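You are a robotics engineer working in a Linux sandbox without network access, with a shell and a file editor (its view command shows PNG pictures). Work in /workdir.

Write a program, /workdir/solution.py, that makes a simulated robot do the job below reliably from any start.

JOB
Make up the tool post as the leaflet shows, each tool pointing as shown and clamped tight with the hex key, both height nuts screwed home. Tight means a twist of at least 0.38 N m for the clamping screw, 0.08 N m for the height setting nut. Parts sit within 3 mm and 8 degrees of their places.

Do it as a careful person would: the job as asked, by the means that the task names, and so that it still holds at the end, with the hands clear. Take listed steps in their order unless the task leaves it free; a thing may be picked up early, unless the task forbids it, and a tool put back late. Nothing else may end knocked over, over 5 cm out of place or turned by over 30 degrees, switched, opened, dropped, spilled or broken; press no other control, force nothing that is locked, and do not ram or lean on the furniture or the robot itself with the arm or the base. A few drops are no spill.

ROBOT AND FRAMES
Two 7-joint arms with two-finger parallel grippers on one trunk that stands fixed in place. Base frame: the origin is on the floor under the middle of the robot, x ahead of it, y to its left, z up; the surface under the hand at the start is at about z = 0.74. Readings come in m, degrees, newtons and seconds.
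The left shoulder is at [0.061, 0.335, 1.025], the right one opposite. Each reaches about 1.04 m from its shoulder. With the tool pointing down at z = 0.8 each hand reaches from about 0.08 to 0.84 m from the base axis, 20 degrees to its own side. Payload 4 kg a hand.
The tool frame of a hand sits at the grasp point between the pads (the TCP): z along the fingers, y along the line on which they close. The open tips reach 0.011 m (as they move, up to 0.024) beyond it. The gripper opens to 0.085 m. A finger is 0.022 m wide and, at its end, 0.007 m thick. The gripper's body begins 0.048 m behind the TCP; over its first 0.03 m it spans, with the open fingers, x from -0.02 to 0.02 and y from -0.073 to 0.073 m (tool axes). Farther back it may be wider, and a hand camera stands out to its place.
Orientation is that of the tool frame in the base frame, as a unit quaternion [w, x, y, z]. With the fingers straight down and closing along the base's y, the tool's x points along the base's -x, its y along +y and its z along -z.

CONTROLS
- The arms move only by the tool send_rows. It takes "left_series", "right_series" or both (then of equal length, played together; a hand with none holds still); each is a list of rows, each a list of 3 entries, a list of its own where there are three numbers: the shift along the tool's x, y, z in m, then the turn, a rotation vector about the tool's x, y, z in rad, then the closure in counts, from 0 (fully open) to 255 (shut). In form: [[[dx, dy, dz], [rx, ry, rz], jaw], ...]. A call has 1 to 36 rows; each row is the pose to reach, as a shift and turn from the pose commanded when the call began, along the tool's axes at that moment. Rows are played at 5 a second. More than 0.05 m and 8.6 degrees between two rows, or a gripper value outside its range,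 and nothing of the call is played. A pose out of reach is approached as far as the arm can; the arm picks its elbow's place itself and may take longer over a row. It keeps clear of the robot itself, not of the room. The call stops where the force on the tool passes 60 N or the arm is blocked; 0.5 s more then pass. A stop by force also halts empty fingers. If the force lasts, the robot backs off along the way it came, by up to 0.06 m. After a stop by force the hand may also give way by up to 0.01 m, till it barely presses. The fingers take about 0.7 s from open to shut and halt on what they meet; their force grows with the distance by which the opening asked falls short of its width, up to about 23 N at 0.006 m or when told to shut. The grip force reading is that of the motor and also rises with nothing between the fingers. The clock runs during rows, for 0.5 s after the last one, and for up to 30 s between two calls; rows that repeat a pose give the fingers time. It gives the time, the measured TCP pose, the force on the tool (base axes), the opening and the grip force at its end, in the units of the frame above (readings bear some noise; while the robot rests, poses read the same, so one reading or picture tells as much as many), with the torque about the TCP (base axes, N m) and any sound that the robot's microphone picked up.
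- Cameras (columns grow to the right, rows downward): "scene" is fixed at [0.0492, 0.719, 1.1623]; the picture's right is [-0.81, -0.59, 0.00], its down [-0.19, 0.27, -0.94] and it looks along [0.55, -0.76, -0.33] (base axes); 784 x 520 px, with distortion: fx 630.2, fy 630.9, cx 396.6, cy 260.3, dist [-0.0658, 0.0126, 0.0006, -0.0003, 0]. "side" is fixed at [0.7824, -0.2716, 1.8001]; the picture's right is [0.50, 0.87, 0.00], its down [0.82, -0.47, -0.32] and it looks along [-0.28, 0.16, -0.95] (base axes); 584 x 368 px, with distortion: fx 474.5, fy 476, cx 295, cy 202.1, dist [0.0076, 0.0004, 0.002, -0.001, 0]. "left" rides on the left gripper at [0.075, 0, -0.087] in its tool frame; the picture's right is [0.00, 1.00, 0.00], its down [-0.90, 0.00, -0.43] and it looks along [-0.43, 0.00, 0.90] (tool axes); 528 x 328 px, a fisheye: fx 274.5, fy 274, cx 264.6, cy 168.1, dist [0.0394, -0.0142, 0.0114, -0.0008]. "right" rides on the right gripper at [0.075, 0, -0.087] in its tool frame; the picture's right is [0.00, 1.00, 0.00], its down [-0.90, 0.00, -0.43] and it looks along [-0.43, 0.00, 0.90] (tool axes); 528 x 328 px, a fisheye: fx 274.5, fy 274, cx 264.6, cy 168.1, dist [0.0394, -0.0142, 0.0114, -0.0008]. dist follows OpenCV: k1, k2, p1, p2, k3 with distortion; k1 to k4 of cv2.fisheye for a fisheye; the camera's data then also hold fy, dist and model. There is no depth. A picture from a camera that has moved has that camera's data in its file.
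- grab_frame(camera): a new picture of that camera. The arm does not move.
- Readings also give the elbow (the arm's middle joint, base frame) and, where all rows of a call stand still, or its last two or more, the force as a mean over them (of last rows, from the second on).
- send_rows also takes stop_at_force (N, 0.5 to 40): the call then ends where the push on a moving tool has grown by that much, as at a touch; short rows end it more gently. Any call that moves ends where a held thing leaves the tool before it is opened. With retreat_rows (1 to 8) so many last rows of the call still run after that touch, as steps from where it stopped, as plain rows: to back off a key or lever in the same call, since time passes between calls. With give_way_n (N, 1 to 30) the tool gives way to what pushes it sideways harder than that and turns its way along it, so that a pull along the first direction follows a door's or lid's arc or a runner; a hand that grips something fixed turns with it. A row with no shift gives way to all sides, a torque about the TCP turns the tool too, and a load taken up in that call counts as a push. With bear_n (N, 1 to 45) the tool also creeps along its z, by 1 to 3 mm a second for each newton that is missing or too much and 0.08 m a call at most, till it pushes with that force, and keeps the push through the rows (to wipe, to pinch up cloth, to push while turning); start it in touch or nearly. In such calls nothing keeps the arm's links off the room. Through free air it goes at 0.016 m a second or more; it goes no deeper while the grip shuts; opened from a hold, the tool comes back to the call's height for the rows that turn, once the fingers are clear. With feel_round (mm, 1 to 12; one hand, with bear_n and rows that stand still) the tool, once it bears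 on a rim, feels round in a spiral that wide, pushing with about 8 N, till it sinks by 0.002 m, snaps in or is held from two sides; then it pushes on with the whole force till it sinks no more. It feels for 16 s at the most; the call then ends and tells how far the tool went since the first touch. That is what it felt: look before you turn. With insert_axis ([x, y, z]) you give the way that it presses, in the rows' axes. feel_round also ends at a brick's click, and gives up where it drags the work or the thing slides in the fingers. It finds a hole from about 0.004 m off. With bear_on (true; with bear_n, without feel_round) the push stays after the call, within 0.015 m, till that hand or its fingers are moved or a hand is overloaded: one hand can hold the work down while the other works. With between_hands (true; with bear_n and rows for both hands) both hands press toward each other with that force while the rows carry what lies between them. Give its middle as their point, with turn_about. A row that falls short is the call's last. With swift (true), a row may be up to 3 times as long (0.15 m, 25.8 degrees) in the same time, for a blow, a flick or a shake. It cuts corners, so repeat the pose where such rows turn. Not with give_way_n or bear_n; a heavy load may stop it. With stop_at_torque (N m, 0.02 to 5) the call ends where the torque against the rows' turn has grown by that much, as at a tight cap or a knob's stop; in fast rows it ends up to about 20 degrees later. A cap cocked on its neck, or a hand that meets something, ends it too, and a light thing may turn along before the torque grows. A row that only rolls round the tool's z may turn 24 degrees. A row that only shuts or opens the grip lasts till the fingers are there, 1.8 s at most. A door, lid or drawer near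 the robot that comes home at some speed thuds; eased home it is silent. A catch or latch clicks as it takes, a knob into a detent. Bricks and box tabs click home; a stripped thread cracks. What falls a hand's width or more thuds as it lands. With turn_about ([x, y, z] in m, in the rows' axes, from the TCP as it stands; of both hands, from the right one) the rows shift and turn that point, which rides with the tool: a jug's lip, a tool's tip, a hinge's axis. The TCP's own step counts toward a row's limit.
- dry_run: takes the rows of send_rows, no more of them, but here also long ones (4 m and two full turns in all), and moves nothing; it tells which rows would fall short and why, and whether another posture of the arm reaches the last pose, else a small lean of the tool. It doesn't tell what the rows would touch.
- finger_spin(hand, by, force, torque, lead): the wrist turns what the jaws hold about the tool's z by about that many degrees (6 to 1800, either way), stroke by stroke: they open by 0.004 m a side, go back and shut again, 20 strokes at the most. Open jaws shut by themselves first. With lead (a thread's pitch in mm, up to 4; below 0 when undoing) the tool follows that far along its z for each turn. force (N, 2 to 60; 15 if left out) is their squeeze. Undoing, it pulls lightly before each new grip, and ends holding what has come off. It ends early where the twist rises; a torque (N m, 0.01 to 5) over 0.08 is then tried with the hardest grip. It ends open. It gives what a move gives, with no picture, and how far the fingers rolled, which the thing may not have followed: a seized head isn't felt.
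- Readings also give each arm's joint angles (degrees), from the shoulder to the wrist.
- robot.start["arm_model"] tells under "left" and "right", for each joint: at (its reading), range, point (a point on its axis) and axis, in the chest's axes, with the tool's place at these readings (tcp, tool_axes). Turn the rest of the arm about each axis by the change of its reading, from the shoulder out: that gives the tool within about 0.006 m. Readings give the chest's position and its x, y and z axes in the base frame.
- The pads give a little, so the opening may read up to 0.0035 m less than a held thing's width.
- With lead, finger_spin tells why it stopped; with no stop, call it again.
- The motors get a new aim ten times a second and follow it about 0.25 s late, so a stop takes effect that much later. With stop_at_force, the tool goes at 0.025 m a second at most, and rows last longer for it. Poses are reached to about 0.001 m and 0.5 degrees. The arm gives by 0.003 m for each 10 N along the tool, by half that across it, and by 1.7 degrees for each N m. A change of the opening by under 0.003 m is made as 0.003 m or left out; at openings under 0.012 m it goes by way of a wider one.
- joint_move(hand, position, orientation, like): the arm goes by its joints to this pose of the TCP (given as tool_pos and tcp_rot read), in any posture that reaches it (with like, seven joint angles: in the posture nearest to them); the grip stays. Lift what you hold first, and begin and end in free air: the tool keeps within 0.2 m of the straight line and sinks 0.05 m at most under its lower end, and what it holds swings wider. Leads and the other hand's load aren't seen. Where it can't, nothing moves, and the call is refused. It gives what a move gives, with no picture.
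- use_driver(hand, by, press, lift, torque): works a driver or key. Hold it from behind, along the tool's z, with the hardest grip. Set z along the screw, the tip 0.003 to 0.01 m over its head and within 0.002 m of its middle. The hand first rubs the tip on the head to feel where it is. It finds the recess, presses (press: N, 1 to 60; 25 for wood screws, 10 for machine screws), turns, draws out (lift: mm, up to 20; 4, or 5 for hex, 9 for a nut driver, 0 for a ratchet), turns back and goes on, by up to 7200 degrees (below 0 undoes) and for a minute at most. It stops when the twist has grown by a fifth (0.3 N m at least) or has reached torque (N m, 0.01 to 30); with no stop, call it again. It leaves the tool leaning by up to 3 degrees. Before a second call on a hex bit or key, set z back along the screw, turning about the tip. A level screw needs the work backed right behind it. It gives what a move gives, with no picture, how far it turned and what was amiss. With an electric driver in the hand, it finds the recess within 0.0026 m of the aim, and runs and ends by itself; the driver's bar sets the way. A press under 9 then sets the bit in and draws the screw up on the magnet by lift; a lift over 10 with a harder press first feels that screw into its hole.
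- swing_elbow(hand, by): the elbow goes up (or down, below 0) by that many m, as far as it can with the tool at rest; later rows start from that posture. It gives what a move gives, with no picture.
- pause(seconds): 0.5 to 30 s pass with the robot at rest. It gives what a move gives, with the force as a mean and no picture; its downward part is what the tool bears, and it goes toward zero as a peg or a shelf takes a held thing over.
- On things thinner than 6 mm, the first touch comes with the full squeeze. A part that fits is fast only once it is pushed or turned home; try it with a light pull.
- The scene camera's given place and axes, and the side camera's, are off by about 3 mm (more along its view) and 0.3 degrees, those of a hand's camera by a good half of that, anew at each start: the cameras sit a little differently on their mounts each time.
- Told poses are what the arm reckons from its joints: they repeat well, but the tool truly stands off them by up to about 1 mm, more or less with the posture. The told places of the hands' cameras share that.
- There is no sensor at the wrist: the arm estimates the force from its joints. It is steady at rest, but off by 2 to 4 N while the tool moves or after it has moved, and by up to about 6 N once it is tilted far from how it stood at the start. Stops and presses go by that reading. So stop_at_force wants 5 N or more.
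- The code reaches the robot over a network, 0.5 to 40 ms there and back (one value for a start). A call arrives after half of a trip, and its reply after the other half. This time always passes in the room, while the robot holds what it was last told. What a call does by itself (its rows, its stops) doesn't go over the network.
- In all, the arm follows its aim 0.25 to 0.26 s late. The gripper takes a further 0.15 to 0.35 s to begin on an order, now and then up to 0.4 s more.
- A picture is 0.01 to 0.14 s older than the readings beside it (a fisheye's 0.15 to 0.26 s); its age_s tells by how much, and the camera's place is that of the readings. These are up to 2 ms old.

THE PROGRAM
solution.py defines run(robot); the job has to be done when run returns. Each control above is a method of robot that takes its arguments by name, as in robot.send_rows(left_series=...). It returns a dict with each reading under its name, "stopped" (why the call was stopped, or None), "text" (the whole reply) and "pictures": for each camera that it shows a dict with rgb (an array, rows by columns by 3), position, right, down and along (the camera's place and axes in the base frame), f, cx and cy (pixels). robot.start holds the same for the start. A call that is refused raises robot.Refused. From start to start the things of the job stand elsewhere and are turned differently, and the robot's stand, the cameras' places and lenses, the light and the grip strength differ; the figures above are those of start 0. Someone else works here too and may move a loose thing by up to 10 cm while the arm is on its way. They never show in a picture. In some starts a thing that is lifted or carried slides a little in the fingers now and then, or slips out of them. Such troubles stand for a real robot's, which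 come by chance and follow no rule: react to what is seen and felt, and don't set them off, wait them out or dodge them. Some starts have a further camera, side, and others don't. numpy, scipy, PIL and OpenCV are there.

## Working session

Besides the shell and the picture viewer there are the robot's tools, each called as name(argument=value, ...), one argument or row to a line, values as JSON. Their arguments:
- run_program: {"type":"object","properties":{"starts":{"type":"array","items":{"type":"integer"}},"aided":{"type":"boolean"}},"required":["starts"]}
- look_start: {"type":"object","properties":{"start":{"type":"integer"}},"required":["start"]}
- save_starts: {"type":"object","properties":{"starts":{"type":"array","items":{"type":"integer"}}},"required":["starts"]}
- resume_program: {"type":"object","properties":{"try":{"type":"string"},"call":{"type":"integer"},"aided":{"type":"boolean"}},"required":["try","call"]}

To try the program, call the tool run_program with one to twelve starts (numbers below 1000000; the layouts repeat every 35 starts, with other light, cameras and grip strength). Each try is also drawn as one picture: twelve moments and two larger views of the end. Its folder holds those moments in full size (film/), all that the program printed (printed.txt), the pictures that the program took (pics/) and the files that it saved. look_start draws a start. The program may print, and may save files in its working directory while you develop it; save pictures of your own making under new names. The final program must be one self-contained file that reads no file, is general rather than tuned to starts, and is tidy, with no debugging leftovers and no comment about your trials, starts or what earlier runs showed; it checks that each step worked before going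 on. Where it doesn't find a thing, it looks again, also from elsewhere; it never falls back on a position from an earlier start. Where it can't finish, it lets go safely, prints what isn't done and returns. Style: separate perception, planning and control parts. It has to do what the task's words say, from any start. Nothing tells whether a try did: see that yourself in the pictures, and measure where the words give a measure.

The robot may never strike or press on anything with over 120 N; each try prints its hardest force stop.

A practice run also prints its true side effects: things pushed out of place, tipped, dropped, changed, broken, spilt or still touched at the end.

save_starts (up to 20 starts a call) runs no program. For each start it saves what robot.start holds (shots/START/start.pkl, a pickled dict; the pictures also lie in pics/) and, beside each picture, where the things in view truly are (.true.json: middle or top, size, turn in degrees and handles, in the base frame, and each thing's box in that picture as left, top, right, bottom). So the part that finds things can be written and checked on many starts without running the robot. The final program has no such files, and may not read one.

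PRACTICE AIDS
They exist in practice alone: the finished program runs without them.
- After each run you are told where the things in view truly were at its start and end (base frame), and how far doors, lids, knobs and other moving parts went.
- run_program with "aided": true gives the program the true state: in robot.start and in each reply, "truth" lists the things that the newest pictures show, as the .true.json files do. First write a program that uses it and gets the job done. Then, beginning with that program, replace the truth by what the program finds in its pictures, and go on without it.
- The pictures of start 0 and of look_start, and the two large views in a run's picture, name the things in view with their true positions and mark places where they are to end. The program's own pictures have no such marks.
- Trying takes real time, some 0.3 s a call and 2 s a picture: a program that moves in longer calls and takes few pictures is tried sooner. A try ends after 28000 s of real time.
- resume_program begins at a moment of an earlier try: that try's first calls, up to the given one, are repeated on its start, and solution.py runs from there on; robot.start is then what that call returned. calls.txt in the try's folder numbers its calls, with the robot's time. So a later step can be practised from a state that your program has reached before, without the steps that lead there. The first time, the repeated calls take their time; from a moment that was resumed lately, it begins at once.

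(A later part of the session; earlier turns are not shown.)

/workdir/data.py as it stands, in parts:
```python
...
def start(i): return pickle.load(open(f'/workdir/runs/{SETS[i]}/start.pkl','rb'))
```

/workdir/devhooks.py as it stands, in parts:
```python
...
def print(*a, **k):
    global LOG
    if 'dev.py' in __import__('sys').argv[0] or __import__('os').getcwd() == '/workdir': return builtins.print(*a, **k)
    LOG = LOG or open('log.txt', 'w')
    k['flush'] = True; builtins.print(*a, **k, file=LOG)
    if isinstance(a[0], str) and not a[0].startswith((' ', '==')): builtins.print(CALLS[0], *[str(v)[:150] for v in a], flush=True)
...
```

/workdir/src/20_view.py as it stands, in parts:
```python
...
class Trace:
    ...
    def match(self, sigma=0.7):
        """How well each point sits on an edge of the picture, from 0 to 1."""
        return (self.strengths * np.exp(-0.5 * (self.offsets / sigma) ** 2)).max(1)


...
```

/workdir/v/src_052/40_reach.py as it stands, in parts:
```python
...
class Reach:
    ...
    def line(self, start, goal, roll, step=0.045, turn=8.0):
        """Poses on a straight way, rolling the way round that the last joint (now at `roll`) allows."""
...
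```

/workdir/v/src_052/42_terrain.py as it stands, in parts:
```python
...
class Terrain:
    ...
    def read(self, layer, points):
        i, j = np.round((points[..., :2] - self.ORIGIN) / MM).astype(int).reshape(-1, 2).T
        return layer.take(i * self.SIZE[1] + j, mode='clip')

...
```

```bash
cd /workdir && cat src/40_reach.py src/42_terrain.py src/44_grasps.py
```

```text
# ======================================================================================================
# Planning
# ======================================================================================================

DOWN = np.diag([-1.0, 1.0, -1.0])
CAMERA = pose([0.075, 0, -0.087], frame([-0.43, 0, 0.903], [-0.903, 0, -0.43]))


class Reach:
    """What an arm can reach with its elbow up."""

    def __init__(self, model, chest):
        points, tool_z = np.array(model['point']), np.array(model['tool_axes'][2])
        self.shoulder = chest + points[1]
        self.upper, self.fore = np.linalg.norm(points[3] - points[1]), np.linalg.norm(points[5] - points[3])
        self.hand = np.linalg.norm(np.array(model['tcp']) - points[5])
        self.roll_sign = np.sign(np.dot(model['axis'][6], tool_z))

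    def posture(self, poses):
        """Distance from shoulder to wrist, bend of the wrist and roll of the last joint, for poses of the tool."""
        T = np.asarray(poses)
        z = T[..., :3, 2]
        span = T[..., :3, 3] - self.hand * z - self.shoulder
        length = np.linalg.norm(span, axis=-1, keepdims=True)
        along = span / length
        a = (self.upper ** 2 - self.fore ** 2 + length ** 2) / (2 * length)
        elbow = a * along + np.sqrt((self.upper ** 2 - a ** 2).clip(0)) * unit(Z - along * along[..., 2:])
        forearm = unit(span - elbow)
        hinge = np.cross(z, forearm)
        bend = np.degrees(np.arccos((forearm * z).sum(-1).clip(-1, 1)))
        roll = np.degrees(np.arctan2((hinge * T[..., :3, 0]).sum(-1), (hinge * T[..., :3, 1]).sum(-1)))
        return length[..., 0], bend, roll

    def slack(self, poses):
        """How much farther the arm could stretch."""
        return self.upper + self.fore - self.posture(poses)[0]

    def strain(self, poses, roll=None):
        """0 for an easy pose, growing towards the arm's limits, infinite beyond them."""
        length, bend, own_roll = self.posture(poses)
        roll = own_roll if roll is None else roll
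        slack = self.upper + self.fore - length
        nearness = np.array([(0.06 - slack) / 0.052, (0.45 - length) / 0.13, (bend - 95) / 17, (52 - bend) / 22,
                             (abs(roll) - 110) / 58]).clip(0)
        return np.where(nearness.max(0) > 1, np.inf, (nearness ** 2).sum(0))

    def line(self, start, goal, roll, step=0.045, turn=8.0):
        """Poses on a straight way, rolling the way round that the last joint (now at `roll`) allows."""
        leans = [swing(-Z, T[:3, 2]) for T in (start, goal)]
        yaws = [heading(-(spin(-lean) @ T[:3, 0])) for lean, T in zip(leans, (start, goal))]
        short = wrap(yaws[1] - yaws[0])
        best = None
        for by in (short, short - math.copysign(360, short)):
            sweep = abs(by) + math.degrees(np.linalg.norm(leans[1] - leans[0]))
            n = max(1, math.ceil(np.linalg.norm(goal[:3, 3] - start[:3, 3]) / step), math.ceil(sweep / turn))
            poses = [pose(start[:3, 3] + t * (goal - start)[:3, 3],
                          spin(leans[0] + t * (leans[1] - leans[0])) @ rot(Z, yaws[0] + t * by) @ DOWN)
                     for t in np.arange(n + 1) / n]
            rolls = np.unwrap(np.r_[roll, self.posture(poses)[2]], period=360)[1:]
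            if best is None or abs(rolls[-1]) < abs(best[1][-1]):
                best = poses[1:], rolls[1:]
            if abs(rolls[-1]) < 180:
                break
        return best


def camera_pose(target, azimuth, dip, distance):
    """Tool pose whose camera looks at the target, facing that azimuth and dipped so far below the level."""
    along = rot(Z, azimuth) @ rot(Y, dip)
    return pose(np.asarray(target) - distance * along[:, 0], frame(along[:, 0], along[:, 2])) @ inverse(CAMERA)




SLACK = 0.007    # by how much the fingers open beyond a part's width, at the least


@functools.cache
def hand_points(width):
    """Points on the fingers and on the rest of the hand, in the tool frame, at an opening in whole millimetres."""
    shape = hand_shape(width)
    fingers = np.vstack([np.vstack([s.skin(0.0025), s.edges(0.001)[0]]) for s in shape.solids[:4]])
    return fingers, shape.skin[shape.skin[:, 2] < (tip_reach(width) - 33) * MM]


class Terrain:
    """How high things stand over each spot of the bench, plain and widened by some margins."""

    ORIGIN, SIZE, MARGINS = np.array([0.15, -0.75]), (1000, 1500), (0, 1, 3, 6, 12)

    def __init__(self, bodies, bench, front):
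        self.bench, self.front = bench, front
        self.top = np.full(self.SIZE, bench, np.float32)
        for body in bodies:
            for solid in body.shape.solids:
                self._raise(solid, body.T)
        self.wide = {m: cv2.dilate(self.top, cv2.getStructuringElement(cv2.MORPH_ELLIPSE, (2 * m + 1,) * 2))
                     for m in self.MARGINS}

    def _raise(self, solid, T):
        cells = (apply(T, solid.corners)[:, :2] - self.ORIGIN) / MM
        (x0, y0), (x1, y1) = np.clip([cells.min(0), cells.max(0) + 2], 0, self.SIZE).astype(int)
        planes = solid.planes @ inverse(T)
        slope = np.where(abs(planes[:, 2]) < 1e-4, 1e-4, planes[:, 2])
        spots = np.stack(np.meshgrid(np.arange(x0, x1), np.arange(y0, y1), indexing='ij'), -1) * MM + self.ORIGIN
        heights = -(spots @ planes[:, :2].T + planes[:, 3]) / slope
        top, bottom = heights[..., slope > 0].min(-1), heights[..., slope < 0].max(-1)
        self.top[x0:x1, y0:y1] = np.maximum(self.top[x0:x1, y0:y1], np.where(top > bottom, top, 0))

    def read(self, layer, points):
        i, j = np.round((points[..., :2] - self.ORIGIN) / MM).astype(int).reshape(-1, 2).T
        return layer.take(i * self.SIZE[1] + j, mode='clip')

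    def gap(self, points, margin):
        """How far the lowest of the points is above the things within so many millimetres of it."""
        return (points[..., 2].ravel() - self.read(self.wide[margin], points)).min()

    def crowding(self, T, *widths):
        """0 if the hand stands free at these openings, more as things come near, infinite if it would run into them."""
        fingers, hand = (apply(T, np.vstack(p)) for p in zip(*[hand_points(round(w / MM)) for w in widths]))
        if self.gap(fingers, 1) < 0.0006 or self.gap(hand, 3) < 0.003:
            return np.inf
        return (2.0 * (self.gap(fingers, 3) < 0.0006) + 0.5 * (self.gap(fingers, 6) < 0.0006)
                + 2.0 * (self.gap(hand, 6) < 0.005) + 0.5 * (self.gap(hand, 12) < 0.01))

    def covered(self, points):
        """Which of the points lie well under something."""
        return points[:, 2] < self.read(self.top, points) - 0.015

    def screened(self, points, eyes):
        """For each eye, the share of the points that something hides from it."""
        rays = points[:, None] + unit(eyes[:, None] - points)[:, :, None] * np.arange(0.006, 0.13, 0.006)[:, None]
        return (rays[..., 2] < self.read(self.top, rays).reshape(rays.shape[:3])).any(2).mean(1)

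    def way_out(self, points, towards):
        """The level shift towards a spot that draws the points out from under something; none if they lie open."""
        covered = self.covered(points)
        way = unit((towards - points[covered].mean(0)) * [1, 1, 0]) if covered.any() else 0 * X
        return next((d * way for d in np.arange(0.005, 0.09, 0.005) if not self.covered(points + (d - 0.004) * way).any()), 0 * X)

    def free_spots(self, low, high, radius, count):
        """Level spots well apart, on the bench or on a board, with at least so much room about them."""
        (x0, y0), (x1, y1) = np.clip((np.array([low[:2], high[:2]]) - self.ORIGIN) / MM, 0, self.SIZE).astype(int)
        top, spots = self.top[x0:x1, y0:y1], []
        room = np.max([cv2.distanceTransform(np.pad(abs(top - self.bench - floor * MM) < MM, 1).astype(np.uint8),
                                             cv2.DIST_L2, 5)[1:-1, 1:-1] for floor in (0, BOARD_TOP)], 0) * MM
        while len(spots) < count and room.max() > radius:
            i, j = np.unravel_index(room.argmax(), room.shape)
            spots.append(np.r_[self.ORIGIN + np.array([x0 + i, y0 + j]) * MM, top[i, j]])
            cv2.circle(room, (int(j), int(i)), 90, 0, -1)
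        return spots


def load_of(arm, width=None):
    """Points on the hand, also at a new opening, and on what it holds, in the tool frame."""
    hands = [points for w in {arm.width, width or 0.0} for points in hand_points(round(w / MM))]
    return np.vstack([thin(np.vstack(hands), 0.008), apply(arm.grip, arm.held.shape.skin) if arm.held else np.zeros((0, 3))])


def plan_route(arm, goal, terrain, width=None):
    """Legs that take the hand and its load up, over and down to the goal; None if there is no such way."""
    load = load_of(arm, width)
    far = np.linalg.norm((goal - arm.T)[:2, 3]) > 0.06 or np.abs(goal - arm.T)[:3, :3].max() > 0.5
    home = pose([terrain.front + 0.05 if arm.held else 0.42, arm.sign * 0.24, 1.0], rot(Z, arm.sign * 150) @ DOWN)

    def above(T, lowest):
        T = shifted(T, max(0.0, lowest - apply(T, load)[:, 2].min()) * Z)
        for _ in range(8):
            if arm.reach.slack(T) < 0.009:
                T = shifted(T, 0.003 * unit((arm.reach.shoulder - T[:3, 3]) * [1, 1, 0]))
        return T

    for detour, height in itertools.product((False, True), (0.08, 0.11, 0.14, 0.18) if far else (0, 0.04, 0.08, 0.11, 0.14)):
        stops = [above(arm.T, terrain.bench + height), *[home] * detour, above(goal, terrain.bench + height)]
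        roll, clear = arm.roll, True
        for a, b in zip(stops, stops[1:]):
            poses, rolls = arm.reach.line(a, b, roll, 0.015, 8)
            roll = rolls[-1]
            bends = arm.reach.posture(poses)[1]
            clear = (clear and arm.reach.slack(poses).min() > 0.004 and bends.max() < 117 and bends.min() > min(24, bends[0] - 2)
                     and terrain.gap(np.array([apply(T, load) for T in [a, *poses]]), 12) > 0.012)
        if clear:
            return [*stops, goal]
    return None


class Grasp:
    """A way to hold a part: the tool's pose in the part's frame, the opening, and how poor a hold it is.

    The point of the part lies `aside` from the middle of the pads and `depth` behind their tips. A grasp that can bring
    the part to its place has a `lead`: the shift from that place at which the fingers must let go. In a `hanging` grasp
    the part swings unless it is upright.
    """

    def __init__(self, point, closing, approach, width, aside, depth, cost, lead, hanging=False):
        R = frame(approach, closing)
        self.point, self.width, self.cost, self.hanging = np.array(point) * MM, width * MM, cost, hanging
        self.T = pose(self.point - MM * (aside * R[:, 0] + (tip_reach(width) - depth) * R[:, 2]), R)
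        self.shallow = depth < 3.5 and lead is None
        self.lead = None if lead is None else pose(np.array(lead) * MM)


def pinches(point, closing, approach, width, pads, cost=0.0, lead=None, hanging=False):
    """Grasps at one point, with the hand either way round. Each of the pads is (pitch, aside, depth)."""
    return [Grasp(point, sign * closing, rot(closing, pitch) @ approach, width, sign * aside, depth,
                  cost + (pitch / 70) ** 2 + 0.4 * max(0.0, 5.5 - depth), lead, hanging)
            for pitch, aside, depth in pads for sign in BOTH]


def either_way(*pads):
    return [(sign * pitch, sign * aside, depth) for pitch, aside, depth in pads for sign in BOTH]


GRASPS = {
    PLUNGERS: [*pinches((-5, 0, 8), Y, -Z, 15.8, [(0, -6, 6.3)], lead=(-12, 0, 0)),
               *pinches((0, 0, 11), Y, -Z, 15.8, [(0, 0, 8), (20, 0, 5.5)]),
               *pinches((2.5, 0, 12.3), Y, -Z, 15.8, [(45, 0, 3.5)]),
               *pinches((0, 0, 13), Y, -Z, 15.8, [(0, 0, 2)], 1.0),
               *pinches((7, 0, 8), Y, -X, 15.8, [(0, 0, 10), (0, 0, 2), *either_way((25, 3, 6))]),
               *pinches((0, 0, 11), X, -Z, 19.8, [(0, 0, 8), (25, 0, 5)])],
    SPINDLES: [*pinches((0, 0, 41), Y, -Z, 13.9, [(0, 0, 6), (20, -3, 6)], lead=(0, 0, 2)),
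               *pinches((0, 0, 38.5), Y, -Z, 13.9, [(67, -6.5, 5), (82, -6, 8)], lead=(0, 0, 4)),
               *pinches((0, 0, 30), Y, -Z, 21.4, [(37, 4, 6), (52, 4, 6)], 2.0, lead=(0, 0, 4)),
               *pinches((0, 0, 14), Y, Z, 13.9, [(0, 0, 6), (-60, -4, 3.8), (-98, 0, 6)], 1.0),
               *pinches((0, 0, 22), rot(Y, -8) @ Z, rot(Y, -8) @ -X, 44, [(0, 0, 7), (0, 5, 7), (0, -5, 7)], 1.5)],
    HOLDERS: [*[grasp for yaw, cost in ((0, 0.0), (45, 0.7), (90, 0.7), (135, 0.7)) for grasp in pinches(
                  (STUD_X, 0, 49), level(yaw), -Z, 7.3, [(0, 0, 6.5), *either_way((18, 0, 6))], cost, (0, 0, 8), True)],
              *[grasp for s in BOTH for grasp in (
                  *pinches((0, s * 27, 26), X, -Z, 35, [(0, 0, 14), (-s * 45, 0, 12)], 2.0),
                  *pinches((0, s * 30, 19), X, -s * Y, 35, [(0, 0, 14)], 2.0),
                  *[g for t in BOTH for g in pinches((t * 7, s * 27, 19), Z, -t * X, 37.5, [(0, 0, 12), (s * t * 45, 0, 12)], 2.0)])]],
    TOOLS: [*[grasp for x, lead in ((29, 25), (-34, -36)) for z, depth in ((7, 5.5), (9, 4.5))
              for grasp in pinches((x, 0, z), Y, -Z, 11.8, [(0, 0, depth)], lead=(lead, 0, 1.3))],
            *[grasp for roll in (0, 90, 180, 270) for x in (-42, -3, 38) for grasp in pinches(
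                np.array([x, 0, 6]) + rot(X, roll) @ Z, rot(X, roll) @ Y, rot(X, roll) @ -Z, 11.9,
                [(0, 0, 5.5), *either_way((25, 7, 4.2))], abs(x) / 60)]],
    SCREWS: [*pinches((0, 0, 26), Y, -Z, 13, [(0, 0, 5), (25, -7, 3.5)], lead=(0, 0, 0)),
             *pinches((0, 0, 24), Y, -Z, 13, [(37, 7, 3.9), (52, 6, 3.6), (67, 3, 3.7), (82, -1, 5.5)], lead=(0, 0, 1)),
             *pinches((0, 0, 8), Y, Z, 7.5, [(0, 0, 5), (-50, -8, 2.5), (-98, -2, 3.2)], 1.0),
             *pinches((0, 0, 14), rot(Y, -8) @ Z, rot(Y, -8) @ -X, 28.3, [(0, 0, 4.2)], 1.5),
             *pinches((0, 0, 14), rot(Y, -8) @ Z, rot(Y, -8) @ -X, 28.3, either_way((0, 9, 4)), 2.5)],
    NUTS: [*pinches((0, 0, 26), Y, -Z, 21.8, [(0, 0, 7)], lead=(0, 0, 0)),
           *pinches((0, 0, 25), Y, -Z, 21.8, [(20, 2, 6), (38, 4, 7), (53, 4, 7), (68, 3, 7), (98, 0, 8)]),
           *pinches((0, 0, 2), Y, Z, 29.5, [(0, 0, 8), (-40, -3, 7)], 1.0),
           *pinches((0, 0, 15.5), Z, -X, 31, [(0, 0, 8)], 1.5)],
    KEYS: [Grasp((0, 0, 91.7), -Y, X, 6, 0, 15, 0.0, (0, 0, 0)),
           *[grasp for s in BOTH for z, cost in ((32, 0.0), (18, 0.7), (46, 0.7)) for grasp in pinches(
               (0, 0, z), X, s * Y, 6.9, [(0, 0, 6), (0, 0, 2), *either_way((25, 3, 5))], cost)]]}

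# The ways in which a part may be put down between two grasps.
RESTS = {PLUNGERS: [np.eye(3), rot(Y, -90)], SPINDLES: [np.eye(3), rot(Y, -82)], TOOLS: [np.eye(3)], SCREWS: [rot(Y, -82)],
         HOLDERS: [np.eye(3), rot(X, 90), rot(X, -90), rot(Y, 90), rot(Y, -90)], NUTS: [np.eye(3), rot(Y, -98)]}

# The free room that each needs about its middle for that.
FOOTPRINTS = {PLUNGERS: 0.025, SPINDLES: 0.032, TOOLS: 0.058, SCREWS: 0.03, HOLDERS: 0.052, NUTS: 0.03, KEYS: 0.06}
```

```bash
cd /workdir && cp -r src v/src_053pre && cat > wrap.py <<'EOF'
import ast, glob, io, re, sys, tokenize
LIM = 120
def candidates(src, n):
    """break points on line n: (col, depth, align)"""
    stack, out, prev = [], [], None
    for t in tokenize.generate_tokens(io.StringIO(src).readline):
        if t.start[0] > n: break
        if t.start[0] == n and stack and prev and prev.end[0] == n:
            pri = None
            if t.string in ('for',): pri = 0
            elif t.string in ('if', 'and', 'or', 'else'): pri = 1
            elif prev.string == ',' and t.string not in ')]}': pri = 2
            elif t.string in ('+', '-') and t.start[1] > prev.end[1] and prev.string not in (',', '=', '<', '>', '*', 'else', 'in') and t.line[t.end[1]] == ' ': pri = 3
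            if pri is not None: out.append((t.start[1], len(stack), stack[-1], pri))
        if t.type == tokenize.OP and t.string in '([{': stack.append(t.end[1])
        if t.type == tokenize.OP and t.string in ')]}': stack.pop()
        if t.type not in (tokenize.NL, tokenize.COMMENT): prev = t
    return out
for f in sorted(glob.glob('src/[0-9]*.py')):
    src = open(f).read(); ref = ast.dump(ast.parse(src)); lines = src.split('\n'); i = 0
    while i < len(lines):
        l = lines[i]
        if len(l) > LIM and not re.match(r'\s*note\(', l) and not l.endswith('# dev'):
            cs = [c for c in candidates('\n'.join(lines), i + 1) if c[0] <= LIM + 1 and c[2] + len(l) - c[0] <= LIM and c[0] > c[2] + 12]
            if cs and '    # ' not in l:
                c = min(cs, key=lambda c: (c[1], c[3], -c[0] if c[3] != 0 else c[0]))
                lines[i:i + 1] = [l[:c[0]].rstrip(), ' ' * c[2] + l[c[0]:]]
                print(f, i + 1); print(lines[i]); print(lines[i + 1])
            else: print('MANUAL', f, i + 1); print(l)
        i += 1
    new = '\n'.join(lines)
    assert ast.dump(ast.parse(new)) == ref
    if len(sys.argv) > 1: open(f, 'w').write(new)
EOF
python3 wrap.py
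```

```text
MANUAL src/12_shapes.py 12
ABOVE_BLOCK = Shape('above', [box(-45, 45, -78, 78, 0, 120)], step=50, skin_step=50)    # room for a part that has dropped there
MANUAL src/12_shapes.py 25
TOOL_ENDS = Shape('ends', TOOL.solids, [box(-51.5, 36, -9, 9, -3, 16)], step=1.2, middle=(0, 0, 6))    # outside its holder
MANUAL src/20_view.py 92
        Of flat slabs, and of the shapes whose `tops` are to be searched, only the edges are marked. The bars of the key's
src/20_view.py 109
                    outline = cv2.convexHull(self.project(apply(body.T, solid.corners)).astype(np.float32),
                                             returnPoints=False)
src/20_view.py 123
            near = np.flatnonzero(~hidden & (np.linalg.norm(np.cross(rays, body.middle - self.eye),
                                                            axis=1) < body.shape.radius))
src/27_relief.py 26
        moments = {floor: np.zeros((*weights.shape[1:], 4), np.float32)
                   for floor in (0, round(BOARD_TOP * MM / self.STOREY))}
src/27_relief.py 54
        pixels = np.vstack([view.project(view.eye + height * strip).astype(np.float32)
                            for strip in np.array_split(rays, 10)])
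src/27_relief.py 79
        fits = np.any([in_range(self.tint[storey] / self.ONE, tints) for storey in storeys if storey < len(self.tint)],
                      0)
src/27_relief.py 132
        eyes = [(Z + lean * level(a)) @ rotation + shape.middle
                for a, lean in ((0, 0), *((a, 0.3) for a in (45, 135, 225, 315)))]
MANUAL src/27_relief.py 138
            walls += [outline, outline + 0.6 * inward + 0.92 * solid.radius * unit(rotation[2] * [1, 1, 0])]    # the gleam
src/27_relief.py 187
            scores[np.ix_(abs(wrap(np.array(yaws) - yaws[i])) < 40,
                          np.linalg.norm(cells - cells[k], axis=1) < 0.0035)] = 0
src/30_parts.py 22
        return len(tints) > 0 and in_range(np.median(tints, 0),
                                           ((darkest - 0.4, brightest + 0.1), (coldest - 0.1, warmest + 0.1)))
src/30_parts.py 35
HOLDERS = Kind(HOLDER, 2, DARK, (36, 45, 84),
               [Stance(), Stance(90), Stance(-90), Stance(roll=90), Stance(roll=-90), *leaning(
src/30_parts.py 40
                                                  Stance(82), *leaning((50, 0), (65, 0), (105, 0), (120, 0))],
              round_=True)
src/30_parts.py 62
    points = apply(body.T, body.shape.middle
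                   + 0.5 * (body.shape.skin[::max(1, len(body.shape.skin) // 12)] - body.shape.middle))
src/30_parts.py 86
    ups = [twin[:3, :3] @ stance.rotation[2]
           for stance in part.kind.stances if not stance.leaning for twin in part.kind.twins]
src/30_parts.py 114
    flats = [Part(part.kind, T)
             for T in (flat_pose(part, others, bench), flat_pose(free, others, bench)) if T is not None]
src/30_parts.py 134
            starts += [shifted(part.T, 0.008 * sign * unit(part.middle - view.eye))
                       for view in views[:2] for sign in BOTH]
src/30_parts.py 140
        best = max([part, *rivals],
                   key=lambda fit: fit.match + 0.03 * (fit is part) + 0.2 * borne(fit, others, bench, 0.004))
src/30_parts.py 154
    moves = Freedom(pose(apply(fit.T, grasp.point), frame(downhill(tool), tool[:3, 1])), shift_mm,
                    (0.5, swing_degrees, 0.7))
src/30_parts.py 156
    links = [Link(fit, view, [moves], [Freedom(pose(view.eye, frame(fit.middle - view.eye, tool[:3, 1])), (0, 0, 3), 0)],
                  
MANUAL src/30_parts.py 189
    """By how much the head of a spindle is turned from the pose T; 30 degrees, the most, if the view does not show it."""
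src/30_parts.py 207
        outer, inner = (view.sample(view.tint, view.project(apply(view.tool, points
                                                                  + s * outward)).reshape(len(tips), -1, 2))
src/30_parts.py 364
    cells = relief.cells(sorted({h for kind in kinds for h in kind.heights}), kinds[0].tints, BUSY,
                         round(radius / 0.003))
MANUAL src/31_comb.py 4
    """A square of a view about a spot: for each pixel and each of some directions, how much better than by chance an edge fits."""
MANUAL src/32_key.py 28
        roofed = np.logical_or.accumulate(solid[..., ::-1], -1)[..., ::-1] & ~solid    # where the key would be out of sight
src/32_key.py 37
        return np.array([view.sample(lines, pixels) * view.contains(pixels) for pixels in map(view.project, points)],
                        np.float16)
src/32_key.py 54
            scores[(np.linalg.norm(np.cross(middles - middles[k], ways[k]),
                                   axis=1) < 0.005) & (abs(ways @ ways[k]) > 0.98)] = 0
src/32_key.py 81
        lines = DarkLines(near, others, middle - [0.165, 0.165, 0],
                          middle + [0.165, 0.165, 0.13]) if len(near) > 1 else None
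src/32_key.py 88
            key.worth = key.match + 0.5 * lines.at(apply(key.T, KEY_LINE)).mean() - 0.1 * (not borne(key, others, bench,
                                                                                                     0.004))
src/35_world.py 87
        self.leaflet = find_fixture(relief, views, LEAFLET, self.around([0.17, 0, 0], 0.1), range(-25, 26),
                                    self.bodies())
src/42_terrain.py 67
        return next((d * way for d in np.arange(0.005, 0.09, 0.005)
                     if not self.covered(points + (d - 0.004) * way).any()), 0 * X)
src/42_terrain.py 86
    return np.vstack([thin(np.vstack(hands), 0.008), apply(arm.grip, arm.held.shape.skin) if arm.held
                      else np.zeros((0, 3))])
src/42_terrain.py 103
    for detour, height in itertools.product((False, True), (0.08, 0.11, 0.14, 0.18) if far
                                            else (0, 0.04, 0.08, 0.11, 0.14)):
src/42_terrain.py 111
            clear = (clear and arm.reach.slack(poses).min() > 0.004 and bends.max() < 117
                     and bends.min() > min(24, bends[0] - 2)
src/44_grasps.py 47
                  *[g for t in BOTH
                    for g in pinches((t * 7, s * 27, 19), Z, -t * X, 37.5, [(0, 0, 12), (s * t * 45, 0, 12)], 2.0)])]],
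src/44_grasps.py 68
RESTS = {PLUNGERS: [np.eye(3), rot(Y, -90)], SPINDLES: [np.eye(3), rot(Y, -82)], TOOLS: [np.eye(3)],
         SCREWS: [rot(Y, -82)],
MANUAL src/46_plan.py 4
    """Where two fingers can pinch a part that lies at a pose: a point, the line of closing, and the width, in its frame."""
src/46_plan.py 8
                for point, along in bars
                for roll in ((0, -25, 25) if abs(T[2, :3] @ along) < 0.7 else range(0, 180, 30))]
src/46_plan.py 13
        sites[(*np.round(point / 5),
               *np.round(np.outer(closing, closing).ravel(), 1))] = point, closing, grasp.width / MM
src/46_plan.py 20
    pads = [(0, 2), (0, 4), (0, 6.5), (0, 11),
            *[(s * aside, depth) for s in BOTH for aside, depth in ((6, 4), (8.5, 2))]]
src/46_plan.py 27
                               [(pitch, *pad) for pitch in range(-60, 61, 15) for pad in pads],
                               3 * abs(slope) + 30 * off_middle)
MANUAL src/46_plan.py 50
    """The cost of a hand-over, and the pose above the bench at which the part goes most easily from one grasp to the other."""
src/46_plan.py 64
    return next(((costs[k], poses[k])
                 for k in np.argsort(costs)[:40] if terrain.gap(apply(poses[k], hands), 12) > 0.025),
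src/46_plan.py 135
                cost = self.strains[hold, stand, twin] + self.terrain.crowding(tools[twin], grasp.width,
                                                                               grasp.width + SLACK)
src/46_plan.py 151
        tolls[:n, :n] = [[self.PASS + b[1].cost if self._may_pass(a, b) else np.inf for b in self.holds]
                         for a in self.holds]
src/46_plan.py 182
        return Step(action, *self.holds[target if target < n else source],
                    self.checked[tuple(sorted((source, target)))])
src/46_plan.py 211
    return all(part.depth(apply(part.T @ grasp.T, points) + height * up).min() > 0.001
               for height in (0, 0.01, 0.02, 0.03))
src/46_plan.py 227
            poses = [turned(pose(spot + (height + 0.002) * Z - middle, tilt), rot(Z, yaw), spot)
                     for yaw in range(0, 360, 30)]
MANUAL src/46_plan.py 237
    """The ways in which a part can be slid, well behind the bench's front edge: each shift, and the room that it gains."""
MANUAL src/46_plan.py 256
    The terrain is given without the part and with it. Gives the arm, where it starts, the shift, and whether the fingers
src/46_plan.py 284
                    cost += (terrain if drag else whole).crowding(start, 0.0) + max(terrain.crowding(T, 0.0)
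                                                                                    for T in path)
src/60_arm.py 89
            stopped = self.call('send_rows', **{f'{self.side}_series': self.rows(poses[first:first + 36])},
                                **options)['stopped']
MANUAL src/60_arm.py 133
                self.play([shifted(self.T, k * np.array([-0.004, 0, 0.015])) @ pose(rotation=rot(Z, -7 * k * np.sign(self.roll)))
MANUAL src/70_crew.py 52
        """Pictures of one spot from places well apart; with `facing`, from that side; with a part, where it shows best."""
src/70_crew.py 54
                 for azimuth in range(0, 360, 20)
                 for dip in (45, 55, 65, 75, 90, 105, 120) for more in (0, 0.025, 0.06)]
src/70_crew.py 67
            view = self.view_from(arm, [(T, cost + turn + repeat)
                                        for (T, cost), turn, repeat in zip(poses, turns, repeats)])
src/70_crew.py 75
                                       abs(dip - 90) / 30 + (azimuth != 180) + 60 * more)
                                      for azimuth, dip, more in ways])
MANUAL src/70_crew.py 111
        """Look over the bench and round the block; finds the block and the cameras' seats, and gives the views of the bench."""
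MANUAL src/70_crew.py 134
        """Between two corners, look for the parts that are lacking, and for those that the views do not show in their places."""
src/70_crew.py 185
            return np.linalg.norm(found.middle - apply(place, found.shape.middle)) < 0.004 and angle(found.T[:3, 2],
                                                                                                     Z) < 8
MANUAL src/70_crew.py 190
            if not finds() and (everywhere or not part.seat) and np.linalg.norm((part.middle - world.block.middle)[:2]) < 0.16:
MANUAL src/72_handling.py 26
        """Take a last look from just above, and take the part; in a shallow grasp the fingers go on until they touch."""
src/72_handling.py 29
        slack = min((0.016, 0.011, SLACK),
                    key=lambda s: min(terrain.crowding(goal, grasp.width, grasp.width + s), 9 - s))
src/72_handling.py 90
        if part.match < part.kind.seen or taker.push(part.T @ grasp.T, 12,
                                                     step=0.02) > 0.002 or not taker.take(part, grasp):
src/72_handling.py 111
                for spot in self.free_spots(part, keep_clear)
                for rotation in RESTS[part.kind] for yaw in range(0, 360, 30)]
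src/72_handling.py 202
            error -= np.clip(self.touch(arm, apply(self.world.block.T, np.array([29 * x, 29 * y, BLOCK_TOP]) * MM),
                                        force), -0.003, 0.003)
MANUAL src/80_fitting.py 8
    """The place of a part in the block's frame, as the leaflet shows it; a turn by `period` degrees leaves it the same."""
MANUAL src/80_fitting.py 84
        """Look at a fitted part, or at that `shape` of it; gives the view, and its shift from the seat in the block's frame."""
src/80_fitting.py 154
        square = self.upright(arm, apply(place, 0.037 * Z), 0.021,
                              [heading(place[:3, 0]) + a for a in range(0, 360, 60)], [spindle])
src/80_fitting.py 300
            arm.play([shifted(turned(start, rot(Z, -8 * k), place[:3, 3]),
                              1.3 * MM * max(0.0, 1 - k / 18) * level(50 * k))
MANUAL src/84_key.py 46
        """Each screw falls to the arm that is nearer to the block if that one reaches it, so the key seldom changes hands."""
src/84_key.py 144
        views = [view for sign in BOTH
                 for view in self.close_views(arm, key.middle, 1, 0.16, unit(sign * across + 0.3 * Z))]
src/84_key.py 146
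        fits = [Part(KEYS, turned(key.T, rot(Z, yaw) @ rot(across, lean), tip))
                for yaw in (-6, 0, 6) for lean in (0, -4)]
MANUAL src/86_shove.py 12
        """Slide a body along the x axis of `face` with two fingers, which bear on it at that pose `depth` above their tips."""
src/86_shove.py 34
        arm, T = self.shove(world.block, face, distance + math.copysign(GIVE, distance), 0.05, 22,
                            0.022 * (distance < 0))
src/86_shove.py 50
        refit(rest, self.close_views(arm, rest.middle, 2, 0.22), (4, 4, 0.1), (0, 0, 3), world.bodies([rest]),
              (9, 6, 3, 1.5))
```

```bash
cd /workdir && cat src/46_plan.py; cat ed.py; sed -n 80,120p devhooks.py
```

```text
def grip_sites(kind, T):
    """Where two fingers can pinch a part that lies at a pose: a point, the line of closing, and the width, in its frame."""
    if kind is KEYS:
        bars = [*[(z * Z, Z) for z in range(8, 78, 6)], *[(91.7 * Z + x * X, X) for x in (16, 26)]]
        return [(point, rot(along, roll) @ unit(np.cross(T[2, :3] + 1e-6, along)), 6.5)
                for point, along in bars for roll in ((0, -25, 25) if abs(T[2, :3] @ along) < 0.7 else range(0, 180, 30))]
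    sites = {}
    for twin, grasp in itertools.product(inverse(T) @ labellings(kind, T), GRASPS[kind]):
        point, closing = apply(twin, grasp.point) / MM, twin[:3, :3] @ grasp.T[:3, 1]
        sites[(*np.round(point / 5), *np.round(np.outer(closing, closing).ravel(), 1))] = point, closing, grasp.width / MM
    return list(sites.values())


def makeshift_grasps(kind, T):
    """All kinds of holds on a part that lies at a pose, also mere nips with a corner of the pads."""
    pads = [(0, 2), (0, 4), (0, 6.5), (0, 11), *[(s * aside, depth) for s in BOTH for aside, depth in ((6, 4), (8.5, 2))]]
    for point, closing, width in grip_sites(kind, T):
        slope = T[2, :3] @ closing
        if abs(slope) < 0.5:
            off_middle = np.linalg.norm(np.cross(point * MM - kind.shape.middle, T[2, :3]))
            yield from pinches(point, closing, unit(slope * closing - T[2, :3]), width,
                               [(pitch, *pad) for pitch in range(-60, 61, 15) for pad in pads], 3 * abs(slope) + 30 * off_middle)


def labellings(kind, T):
    """The poses that stand for the same lie of a part; those of a turned part start with its y axis level."""
    if kind.tints is not SILVER:
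        return T @ np.array(kind.twins)
    if kind.round or abs(T[2, 2]) < 0.8:
        T = T @ pose(rotation=rot(Z, heading(T[2, :3])))
    return T @ np.array([pose(rotation=rot(Z, a)) for a in range(0, 360, 30 if kind.round else 60)])


@functools.cache
def hands_apart(first, second):
    """Whether two hands can hold a part at once in these grasps, and each can come and go."""
    points = thin(np.vstack(hand_points(round(first.width / MM) + 14)), 0.006)
    shape = hand_shape(round(second.width / MM) + 14)
    return all(shape.depth(apply(pose(b * Z) @ inverse(second.T) @ first.T @ pose(-a * Z), points)).min() > 0.006
               for a, b in ((0, 0), (0.03, 0), (0, 0.03), (0.06, 0), (0, 0.06)))


def meeting(giver, first, taker, second, terrain):
    """The cost of a hand-over, and the pose above the bench at which the part goes most easily from one grasp to the other."""
    if not hands_apart(first, second):
        return np.inf, None
    across = giver.sign * (second.T - first.T)[:3, 2]
    middle = (first.T + second.T)[:3, 3] / 2
    angles = np.array(list(itertools.product(range(0, 360, 15), (0, -20, 20), (0, -25, 25))))
    rotations = Rotation.from_euler('yxz', angles, degrees=True).as_matrix() @ frame(Y, X) @ frame(across, [3, 5, 7]).T
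    poses = np.array([pose([terrain.front + 0.11, 0, terrain.bench + 0.22] - R @ middle, R) for R in rotations])
    costs = (angles[:, 1:] ** 2).sum(1) / 2000
    for arm, grasp in ((giver, first), (taker, second)):
        tools = poses @ grasp.T
        costs = costs + arm.reach.strain(tools) + arm.reach.strain(tools @ pose(-0.06 * Z))
        costs[(tools[:, 2, 2] > 0.05) | (arm.sign * tools[:, 1, 2] > -0.3)] = np.inf
    hands = np.vstack([apply(grasp.T, hand_points(round(grasp.width / MM) + 14)[1]) for grasp in (first, second)])
    return next(((costs[k], poses[k]) for k in np.argsort(costs)[:40] if terrain.gap(apply(poses[k], hands), 12) > 0.025),
                (np.inf, None))


class Goal:
    """Poses at any of which a part is wanted, and the grasps that may bring it there, with their leads.

    It comes by way of a place shifted by `via`, and with the given arm, if any.
    """

    def __init__(self, places, leads, via=0.025 * Z, arm=None):
        self.places, self.leads, self.via, self.arm = places, leads, via, arm


def fitting_leads(kind):
    return {grasp: grasp.lead for grasp in GRASPS[kind] if grasp.lead is not None}


def resting_leads(kind):
    return dict.fromkeys(GRASPS[kind], np.eye(4))


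Step = collections.namedtuple('Step', 'action arm grasp T')


class Planner:
    """The cheapest chain of picking, putting down and handing over that takes a part to its goal.

    The graph's nodes are holds (an arm and a grasp) and stands (the part's pose now, its places, and its rests). Its
    edges start with hopeful costs, and are checked for room only once a shortest path runs over them.
    """

    PUT, PASS = 5.0, 6.0

    def __init__(self, arms, terrain, part, goal, rests):
        self.terrain, self.kind, self.goal, self.failures = terrain, part.kind, goal, part.failures
        self.holds = [(arm, grasp) for arm in arms for grasp in GRASPS[part.kind]]
        self.stands = [part.T, *goal.places, *rests]
        self.first_spot = 1 + len(goal.places)
        self.twins = np.array([labellings(part.kind, T) for T in self.stands])
        self.twins[1:self.first_spot] = np.array(goal.places)[:, None]
        self.strains = np.array([self._strains(arm, grasp) for arm, grasp in self.holds])
        holder = next((arm for arm in arms if arm.held is part), None)
        self.source = self.holds.index((holder, holder.grasp)) if holder else len(self.holds)
        self.checked = {}

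    def _tools(self, grasp, stand):
        lead = self.goal.leads.get(grasp, np.eye(4)) if 0 < stand < self.first_spot else np.eye(4)
        return self.twins[stand] @ lead @ grasp.T

    def _strains(self, arm, grasp):
        tools = self.twins @ grasp.T
        tools[1:self.first_spot] = [self._tools(grasp, stand) for stand in range(1, self.first_spot)]
        possible = (tools[..., 2, 2] < -0.1) & (abs(tools[..., 2, 1]) < 0.55)
        possible &= self.twins[..., 2, 2] > (0.85 if grasp.hanging else -2)
        possible[1:self.first_spot, 1:] = False
        possible[1:self.first_spot] &= grasp in self.goal.leads and self.goal.arm in (None, arm)
        possible[self.first_spot:] &= tools[self.first_spot:, :, 2, 2] < -0.45
        before = tools.copy()
        before[..., :3, 3] += 0.035 * Z
        before[1:self.first_spot, :, :3, 3] += self.goal.via - 0.035 * Z
        strains = np.full(possible.shape, np.inf)
        strains[possible] = (np.maximum(arm.reach.strain(tools[possible]), arm.reach.strain(before[possible]))
                             + 2 * abs(tools[possible][:, 2, 1]))
        return strains

    def _check_stand(self, hold, stand):
        grasp, tools, best = self.holds[hold][1], self._tools(self.holds[hold][1], stand), (np.inf, None)
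        for twin in np.argsort(self.strains[hold, stand]):
            if self.strains[hold, stand, twin] < best[0]:
                cost = self.strains[hold, stand, twin] + self.terrain.crowding(tools[twin], grasp.width, grasp.width + SLACK)
                best = min(best, (cost, self.twins[stand, twin]), key=lambda item: item[0])
        return best

    def _may_pass(self, first, second):
        return (first[0] is not second[0] and np.linalg.norm(first[1].point - second[1].point) > 0.04
                and first[1].T[:3, 2] @ second[1].T[:3, 2] < 0.6 and self.kind in (TOOLS, KEYS))

    def solve(self):
        """The cost and the steps; an infinite cost and no steps if there is no way."""
        n, m = len(self.holds), len(self.stands)
        tolls, extras = np.full((2, n + m, n + m), np.inf)
        tolls[n:, :n] = [0.01 + grasp.cost + 3 * self.failures[grasp] for _, grasp in self.holds]
        tolls[n + 1:n + self.first_spot] = np.inf
        tolls[:n, n + 1:] = np.where(np.arange(1, m) < self.first_spot, 0.01, self.PUT)
        tolls[:n, :n] = [[self.PASS + b[1].cost if self._may_pass(a, b) else np.inf for b in self.holds] for a in self.holds]
        extras[:n, n:], extras[n:, :n], extras[:n, :n] = self.strains.min(2), self.strains.min(2).T, 0
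        for hold, stand in np.argwhere(np.isfinite(extras[:n, n:n + self.first_spot])):
            self._check(hold, n + stand, extras)
        for _ in range(1500):
            costs, before = csgraph.dijkstra(csgraph.csgraph_from_dense(tolls + extras, null_value=np.inf),
                                             indices=self.source, return_predecessors=True)
            path = [n + 1 + costs[n + 1:n + self.first_spot].argmin()]
            if np.isinf(costs[path[0]]):
                break
            while path[0] != self.source:
                path.insert(0, before[path[0]])
            edges = list(zip(path, path[1:]))
            if not sum(self._check(*sorted(edge), extras) for edge in edges):
                return costs[path[-1]], [self._step(*edge) for edge in edges]
        return np.inf, []

    def _check(self, hold, other, extras):
        """Find the true cost of an edge; tells whether that was still to do."""
        if (hold, other) in self.checked:
            return False
        n = len(self.holds)
        cost, self.checked[hold, other] = (self._check_stand(hold, other - n) if other >= n else
                                           meeting(*self.holds[hold], *self.holds[other], self.terrain))
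        extras[hold, other] = extras[other, hold] = cost
        return True

    def _step(self, source, target):
        n = len(self.holds)
        action = 'pick' if source >= n else 'pass' if target < n else 'place' if target < n + self.first_spot else 'put'
        return Step(action, *self.holds[target if target < n else source], self.checked[tuple(sorted((source, target)))])


def plan_makeshift(arms, part, terrain):
    """The best way to get hold of a part at all, only to put it down in the open; None if there is none."""
    grasps = list(makeshift_grasps(part.kind, part.T))
    if not grasps:
        return None
    tools = part.T @ np.array([grasp.T for grasp in grasps])
    above = tools.copy()
    above[:, 2, 3] += 0.035
    costs = np.array([grasp.cost + sum(count for failed, count in part.failures.items()
                                       if np.linalg.norm(failed.point - grasp.point) < 0.01) for grasp in grasps])
    costs = np.array([costs + np.maximum(arm.reach.strain(tools), arm.reach.strain(above)) for arm in arms])
    best = (np.inf, None)
    for side, k in zip(*np.unravel_index(np.argsort(costs, None), costs.shape)):
        grasp = grasps[k]
        if costs[side, k] >= best[0]:
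            break
        cost = costs[side, k] + terrain.crowding(tools[k], grasp.width, grasp.width + SLACK)
        if cost < best[0] and comes_free(part, grasp):
            best = cost, Step('pick', arms[side], grasp, part.T)
    return best[1]


def comes_free(part, grasp):
    """Whether the open hand clears the part itself, on its way down to a grasp."""
    points, up = np.vstack(hand_points(round((grasp.width + SLACK) / MM))), -downhill(part.T @ grasp.T)
    return all(part.depth(apply(part.T @ grasp.T, points) + height * up).min() > 0.001 for height in (0, 0.01, 0.02, 0.03))


def plan_set_down(arm, terrain, spots):
    """A pose of the tool that has the held part on one of the spots, as flat as can be and easy to pick up again."""
    part, load, choices = arm.held, load_of(arm), []
    ring = np.array([radius * level(a) + 0.05 * Z for radius in (0.06, 0.09, 0.12) for a in range(0, 360, 20)])
    tilts = [rot(Y, pitch) @ rot(X, roll) @ DOWN for pitch in range(-60, 61, 15) for roll in (0, -20, 20)]
    for spot in spots:
        hemmed, brink = terrain.gap(spot + ring, 0) < 0, spot[0] < terrain.front + 0.08
        again = np.linalg.norm((spot - part.middle)[:2]) < 0.05
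        drawbacks = 3 * hemmed + 3 * brink + 2 * again + min(arm.reach.strain(pose(spot + 0.04 * X, DOWN)), 4)
        for tilt in (arm.T[:3, :3], *tilts):
            middle = tilt @ apply(arm.grip, part.shape.middle)
            height = middle[2] - (load @ tilt[2]).min()
            poses = [turned(pose(spot + (height + 0.002) * Z - middle, tilt), rot(Z, yaw), spot) for yaw in range(0, 360, 30)]
            strains = arm.reach.strain(poses) + arm.reach.strain([shifted(T, 0.03 * Z) for T in poses])
            choices += zip(drawbacks + height / 0.004 + angle(tilt[2], arm.T[2, :3]) / 60 + strains, poses)
    choices = sorted((choice for choice in choices if np.isfinite(choice[0])), key=lambda choice: choice[0])[:150]
    costs = [cost + min(terrain.crowding(T, arm.width + 0.014), 20) for cost, T in choices]
    return choices[np.argmin(costs)][1] if choices else None


def push_ways(part, terrain, skin, floor):
    """The ways in which a part can be slid, well behind the bench's front edge: each shift, and the room that it gains."""
    core = np.maximum(skin - 0.0015 * unit(skin - part.middle), floor * Z - X - Y)
    if part.kind in (TOOLS, KEYS) and not terrain.covered(core).all():
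        core = core[~terrain.covered(core)]
    room = cv2.distanceTransform((terrain.top < floor + 0.003).astype(np.uint8), cv2.DIST_L2, 5).clip(0, 30)
    brink = min(terrain.front + 0.03, skin[:, 0].min())
    for way in map(level, range(0, 360, 15)):
        ends = list(itertools.takewhile(
            lambda d: terrain.gap(core + d * way, 0) > -0.002 and (skin + d * way)[:, 0].min() > brink,
            np.arange(0.004, 0.05, 0.004)))[2:]
        rooms = [terrain.read(room, skin + d * way) for d in ends]
        gains = [r.min() + r.mean() + 50 * d for r, d in zip(rooms, ends)]
        if ends:
            yield (ends[np.argmax(gains)] + 0.004) * way, max(gains)


def plan_push(arms, part, terrain, whole):
    """A short push with the shut fingers that brings a part into the open and within reach; None if there is none.

    The terrain is given without the part and with it. Gives the arm, where it starts, the shift, and whether the fingers
    have to drag the part by its top, for want of room beside it.
    """
    skin = apply(part.T, part.shape.skin)
    floor = max(skin[:, 2].min(), np.percentile(terrain.read(terrain.top, skin), 25))
    crown = skin[skin[:, 2] > skin[:, 2].max() - MM].mean(0)
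    leans = [0 * X, *(lean * level(a) for lean in (0.45, 0.75) for a in range(0, 360, 45))]
    best = (np.inf, None)

    def beyond_reach(point):
        return max(0.0, min(np.linalg.norm((point - arm.reach.shoulder)[:2]) for arm in arms) - 0.66)

    for shift, gain in push_ways(part, terrain, skin, floor):
        gain += 600 * (beyond_reach(part.middle) - beyond_reach(part.middle + shift))
        way, across = unit(shift), unit(np.cross(Z, shift))
        back = (skin[abs((skin - part.middle) @ across) < 0.008] @ way).min()
        for yaw, lean in itertools.product(range(0, 360, 90), leans):
            R = spin(lean) @ rot(Z, heading(way) + yaw) @ DOWN
            points = hand_points(0)[0] @ R.T
            points = points[points[:, 2] < points[:, 2].min() + 0.003]
            beside = pose((back - 0.004 - (points @ way).max()) * way + (floor + 0.002 - points[:, 2].min()) * Z
                          + (part.middle - points.mean(0)) @ across * across, R)
            upon = pose(crown + 0.002 * Z - points[points[:, 2] < points[:, 2].min() + MM].mean(0), R)
            for arm, (start, drag) in itertools.product(arms, ((beside, False), (upon, True))):
                path = [shifted(start, t * shift) for t in np.linspace(0, 1, 5)]
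                cost = (arm.reach.strain([shifted(start, 0.035 * Z), *path]).max() + np.linalg.norm(lean) + 4 * drag
                        - gain / 4)
                if cost < best[0]:
                    cost += (terrain if drag else whole).crowding(start, 0.0) + max(terrain.crowding(T, 0.0) for T in path)
                    best = min(best, (cost, (arm, start, shift, drag)), key=lambda item: item[0])
    return best[1]
def sub(path, old, new, count=1):
    path='/workdir/src/'+path; s=open(path).read(); assert old in s, (path, old); open(path,'w').write(s.replace(old,new,count))
def cut(path, a, b, new):
    path='/workdir/src/'+path; s=open(path).read(); i=s.index(a); j=s.index(b,i+1) if b else len(s); open(path,'w').write(s[:i]+new+s[j:])
def resume(robot, path, last=None):
    job = restore(robot, path)
    names = [n for n, _ in job.steps()]
    if last:
        steps = job.steps()[:names.index(last) + 1]; job.steps = lambda: steps
    job.carry_out(names.index(job.step))
    if not last: verdict(job)
def show(view, bodies, name, half=None, size=400):
    uv = view.project(apply(bodies[0].T, bodies[0].shape.corners)); c = (uv.min(0) + uv.max(0)) / 2; h = half or max((uv.max(0) - uv.min(0)).max() / 2 * 1.5, 30)
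    s = size / 2 / h; M = np.array([[s, 0, size / 2 - s * c[0]], [0, s, size / 2 - s * c[1]]])
    im = cv2.warpAffine(view.rgb[:, :, ::-1].copy(), M, (size, size), flags=cv2.INTER_CUBIC); im = (255 * (im / 255.) ** 0.7).astype(np.uint8)
    for b in bodies[:1] + [b for b in bodies[1:] if np.linalg.norm(b.middle - bodies[0].middle) < 0.12]:
        t = Trace(b, view, 2, [o for o in bodies if o is not b])
        for p, k in zip(t.pixels, t.match()): cv2.circle(im, tuple(np.round((s * (p - c) + size / 2) * 16).astype(int).tolist()), 14, (0, int(255 * k), int(255 * (1 - k))), -1, cv2.LINE_AA, 4)
    cv2.putText(im, '%d %s' % (CALLS[0], name), (3, 14), 0, 0.5, (0, 255, 255), 1)
    cv2.imwrite('o%04d_%s.jpg' % (CALLS[0], name.replace(' ', '_')), im)
def desc(steps): return ' | '.join('%s %s g%d tilt%d'%(s.action,s.arm.side[0],[k for k in GRASPS.values() if s.grasp in k][0].index(s.grasp),angle((s.T@s.grasp.T)[:3,2],-Z))+(' @%s'%np.round(s.T[:3,3],2) if s.action in('put','pass') else '') for s in steps)
def note(name, *values, view=None, bodies=(), steps=None, job=None):
    if job:
        drift(job)
        print('==', CALLS[0], *values, 't', job.arms[0].readings['t'], 'wall', round(time.time() - T0), 'cpu', round(time.process_time()), flush=True)
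        steps = vars(job).pop('steps', None)
        if values[0] in dict(job.steps()): save(job, 'c%04d' % CALLS[0], values[0])
        if steps: job.steps = steps
        return
    if view is not None and getattr(view, 'truth', None) and name != 'block':
        b = bodies[0]; c = apply(b.T, b.shape.corners); c = (c.min(0) + c.max(0)) / 2
        ts = [t for t in view.truth if {'ends': 'tool'}.get(b.shape.name, b.shape.name) in t['name'] and ('holder' in t['name']) == (b.shape.name == 'holder') and 'board' not in t['name']]
        if ts:
            t = min(ts, key=lambda t: np.linalg.norm(t['centre'] - c))
            values = (*values, 'TRUE', (t['centre'] - c) / MM, 'yaw', t['yaw'], round(heading(b.T[:3, 0])), 'tilt', t['tilt'], round(angle(b.T[:3, 2], Z), 1))
    print('  ', CALLS[0], name, *[round(float(v), 2) if isinstance(v, (float, np.floating)) else v for v in values], desc(steps) if steps else '', flush=True)
    if view is not None: show(view, bodies, name)
def truth(arm, name, radius=0.12):
    r = arm.robot.grab_frame(camera=arm.side); CALLS[0] += 1
    for t in r.get('truth') or []:
        if name in t['name'] and np.linalg.norm(np.array(t['centre'][:2]) - arm.T[:2, 3]) < radius: print('   truth', t['name'], t['centre'], t['yaw'], t['tilt'])
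def nearest(w, kind, xy):
    return min((p for p in w.parts if p.kind is kind), key=lambda p: np.linalg.norm(p.middle[:2] - xy))
def rel(crew, T): return (inverse(crew.world.block.T) @ T)[:3, 3] / MM
def at(crew, x, y, z, yaw=0): return crew.world.block.T @ pose(np.array([x, y, z]) * MM, rot(Z, yaw))
```

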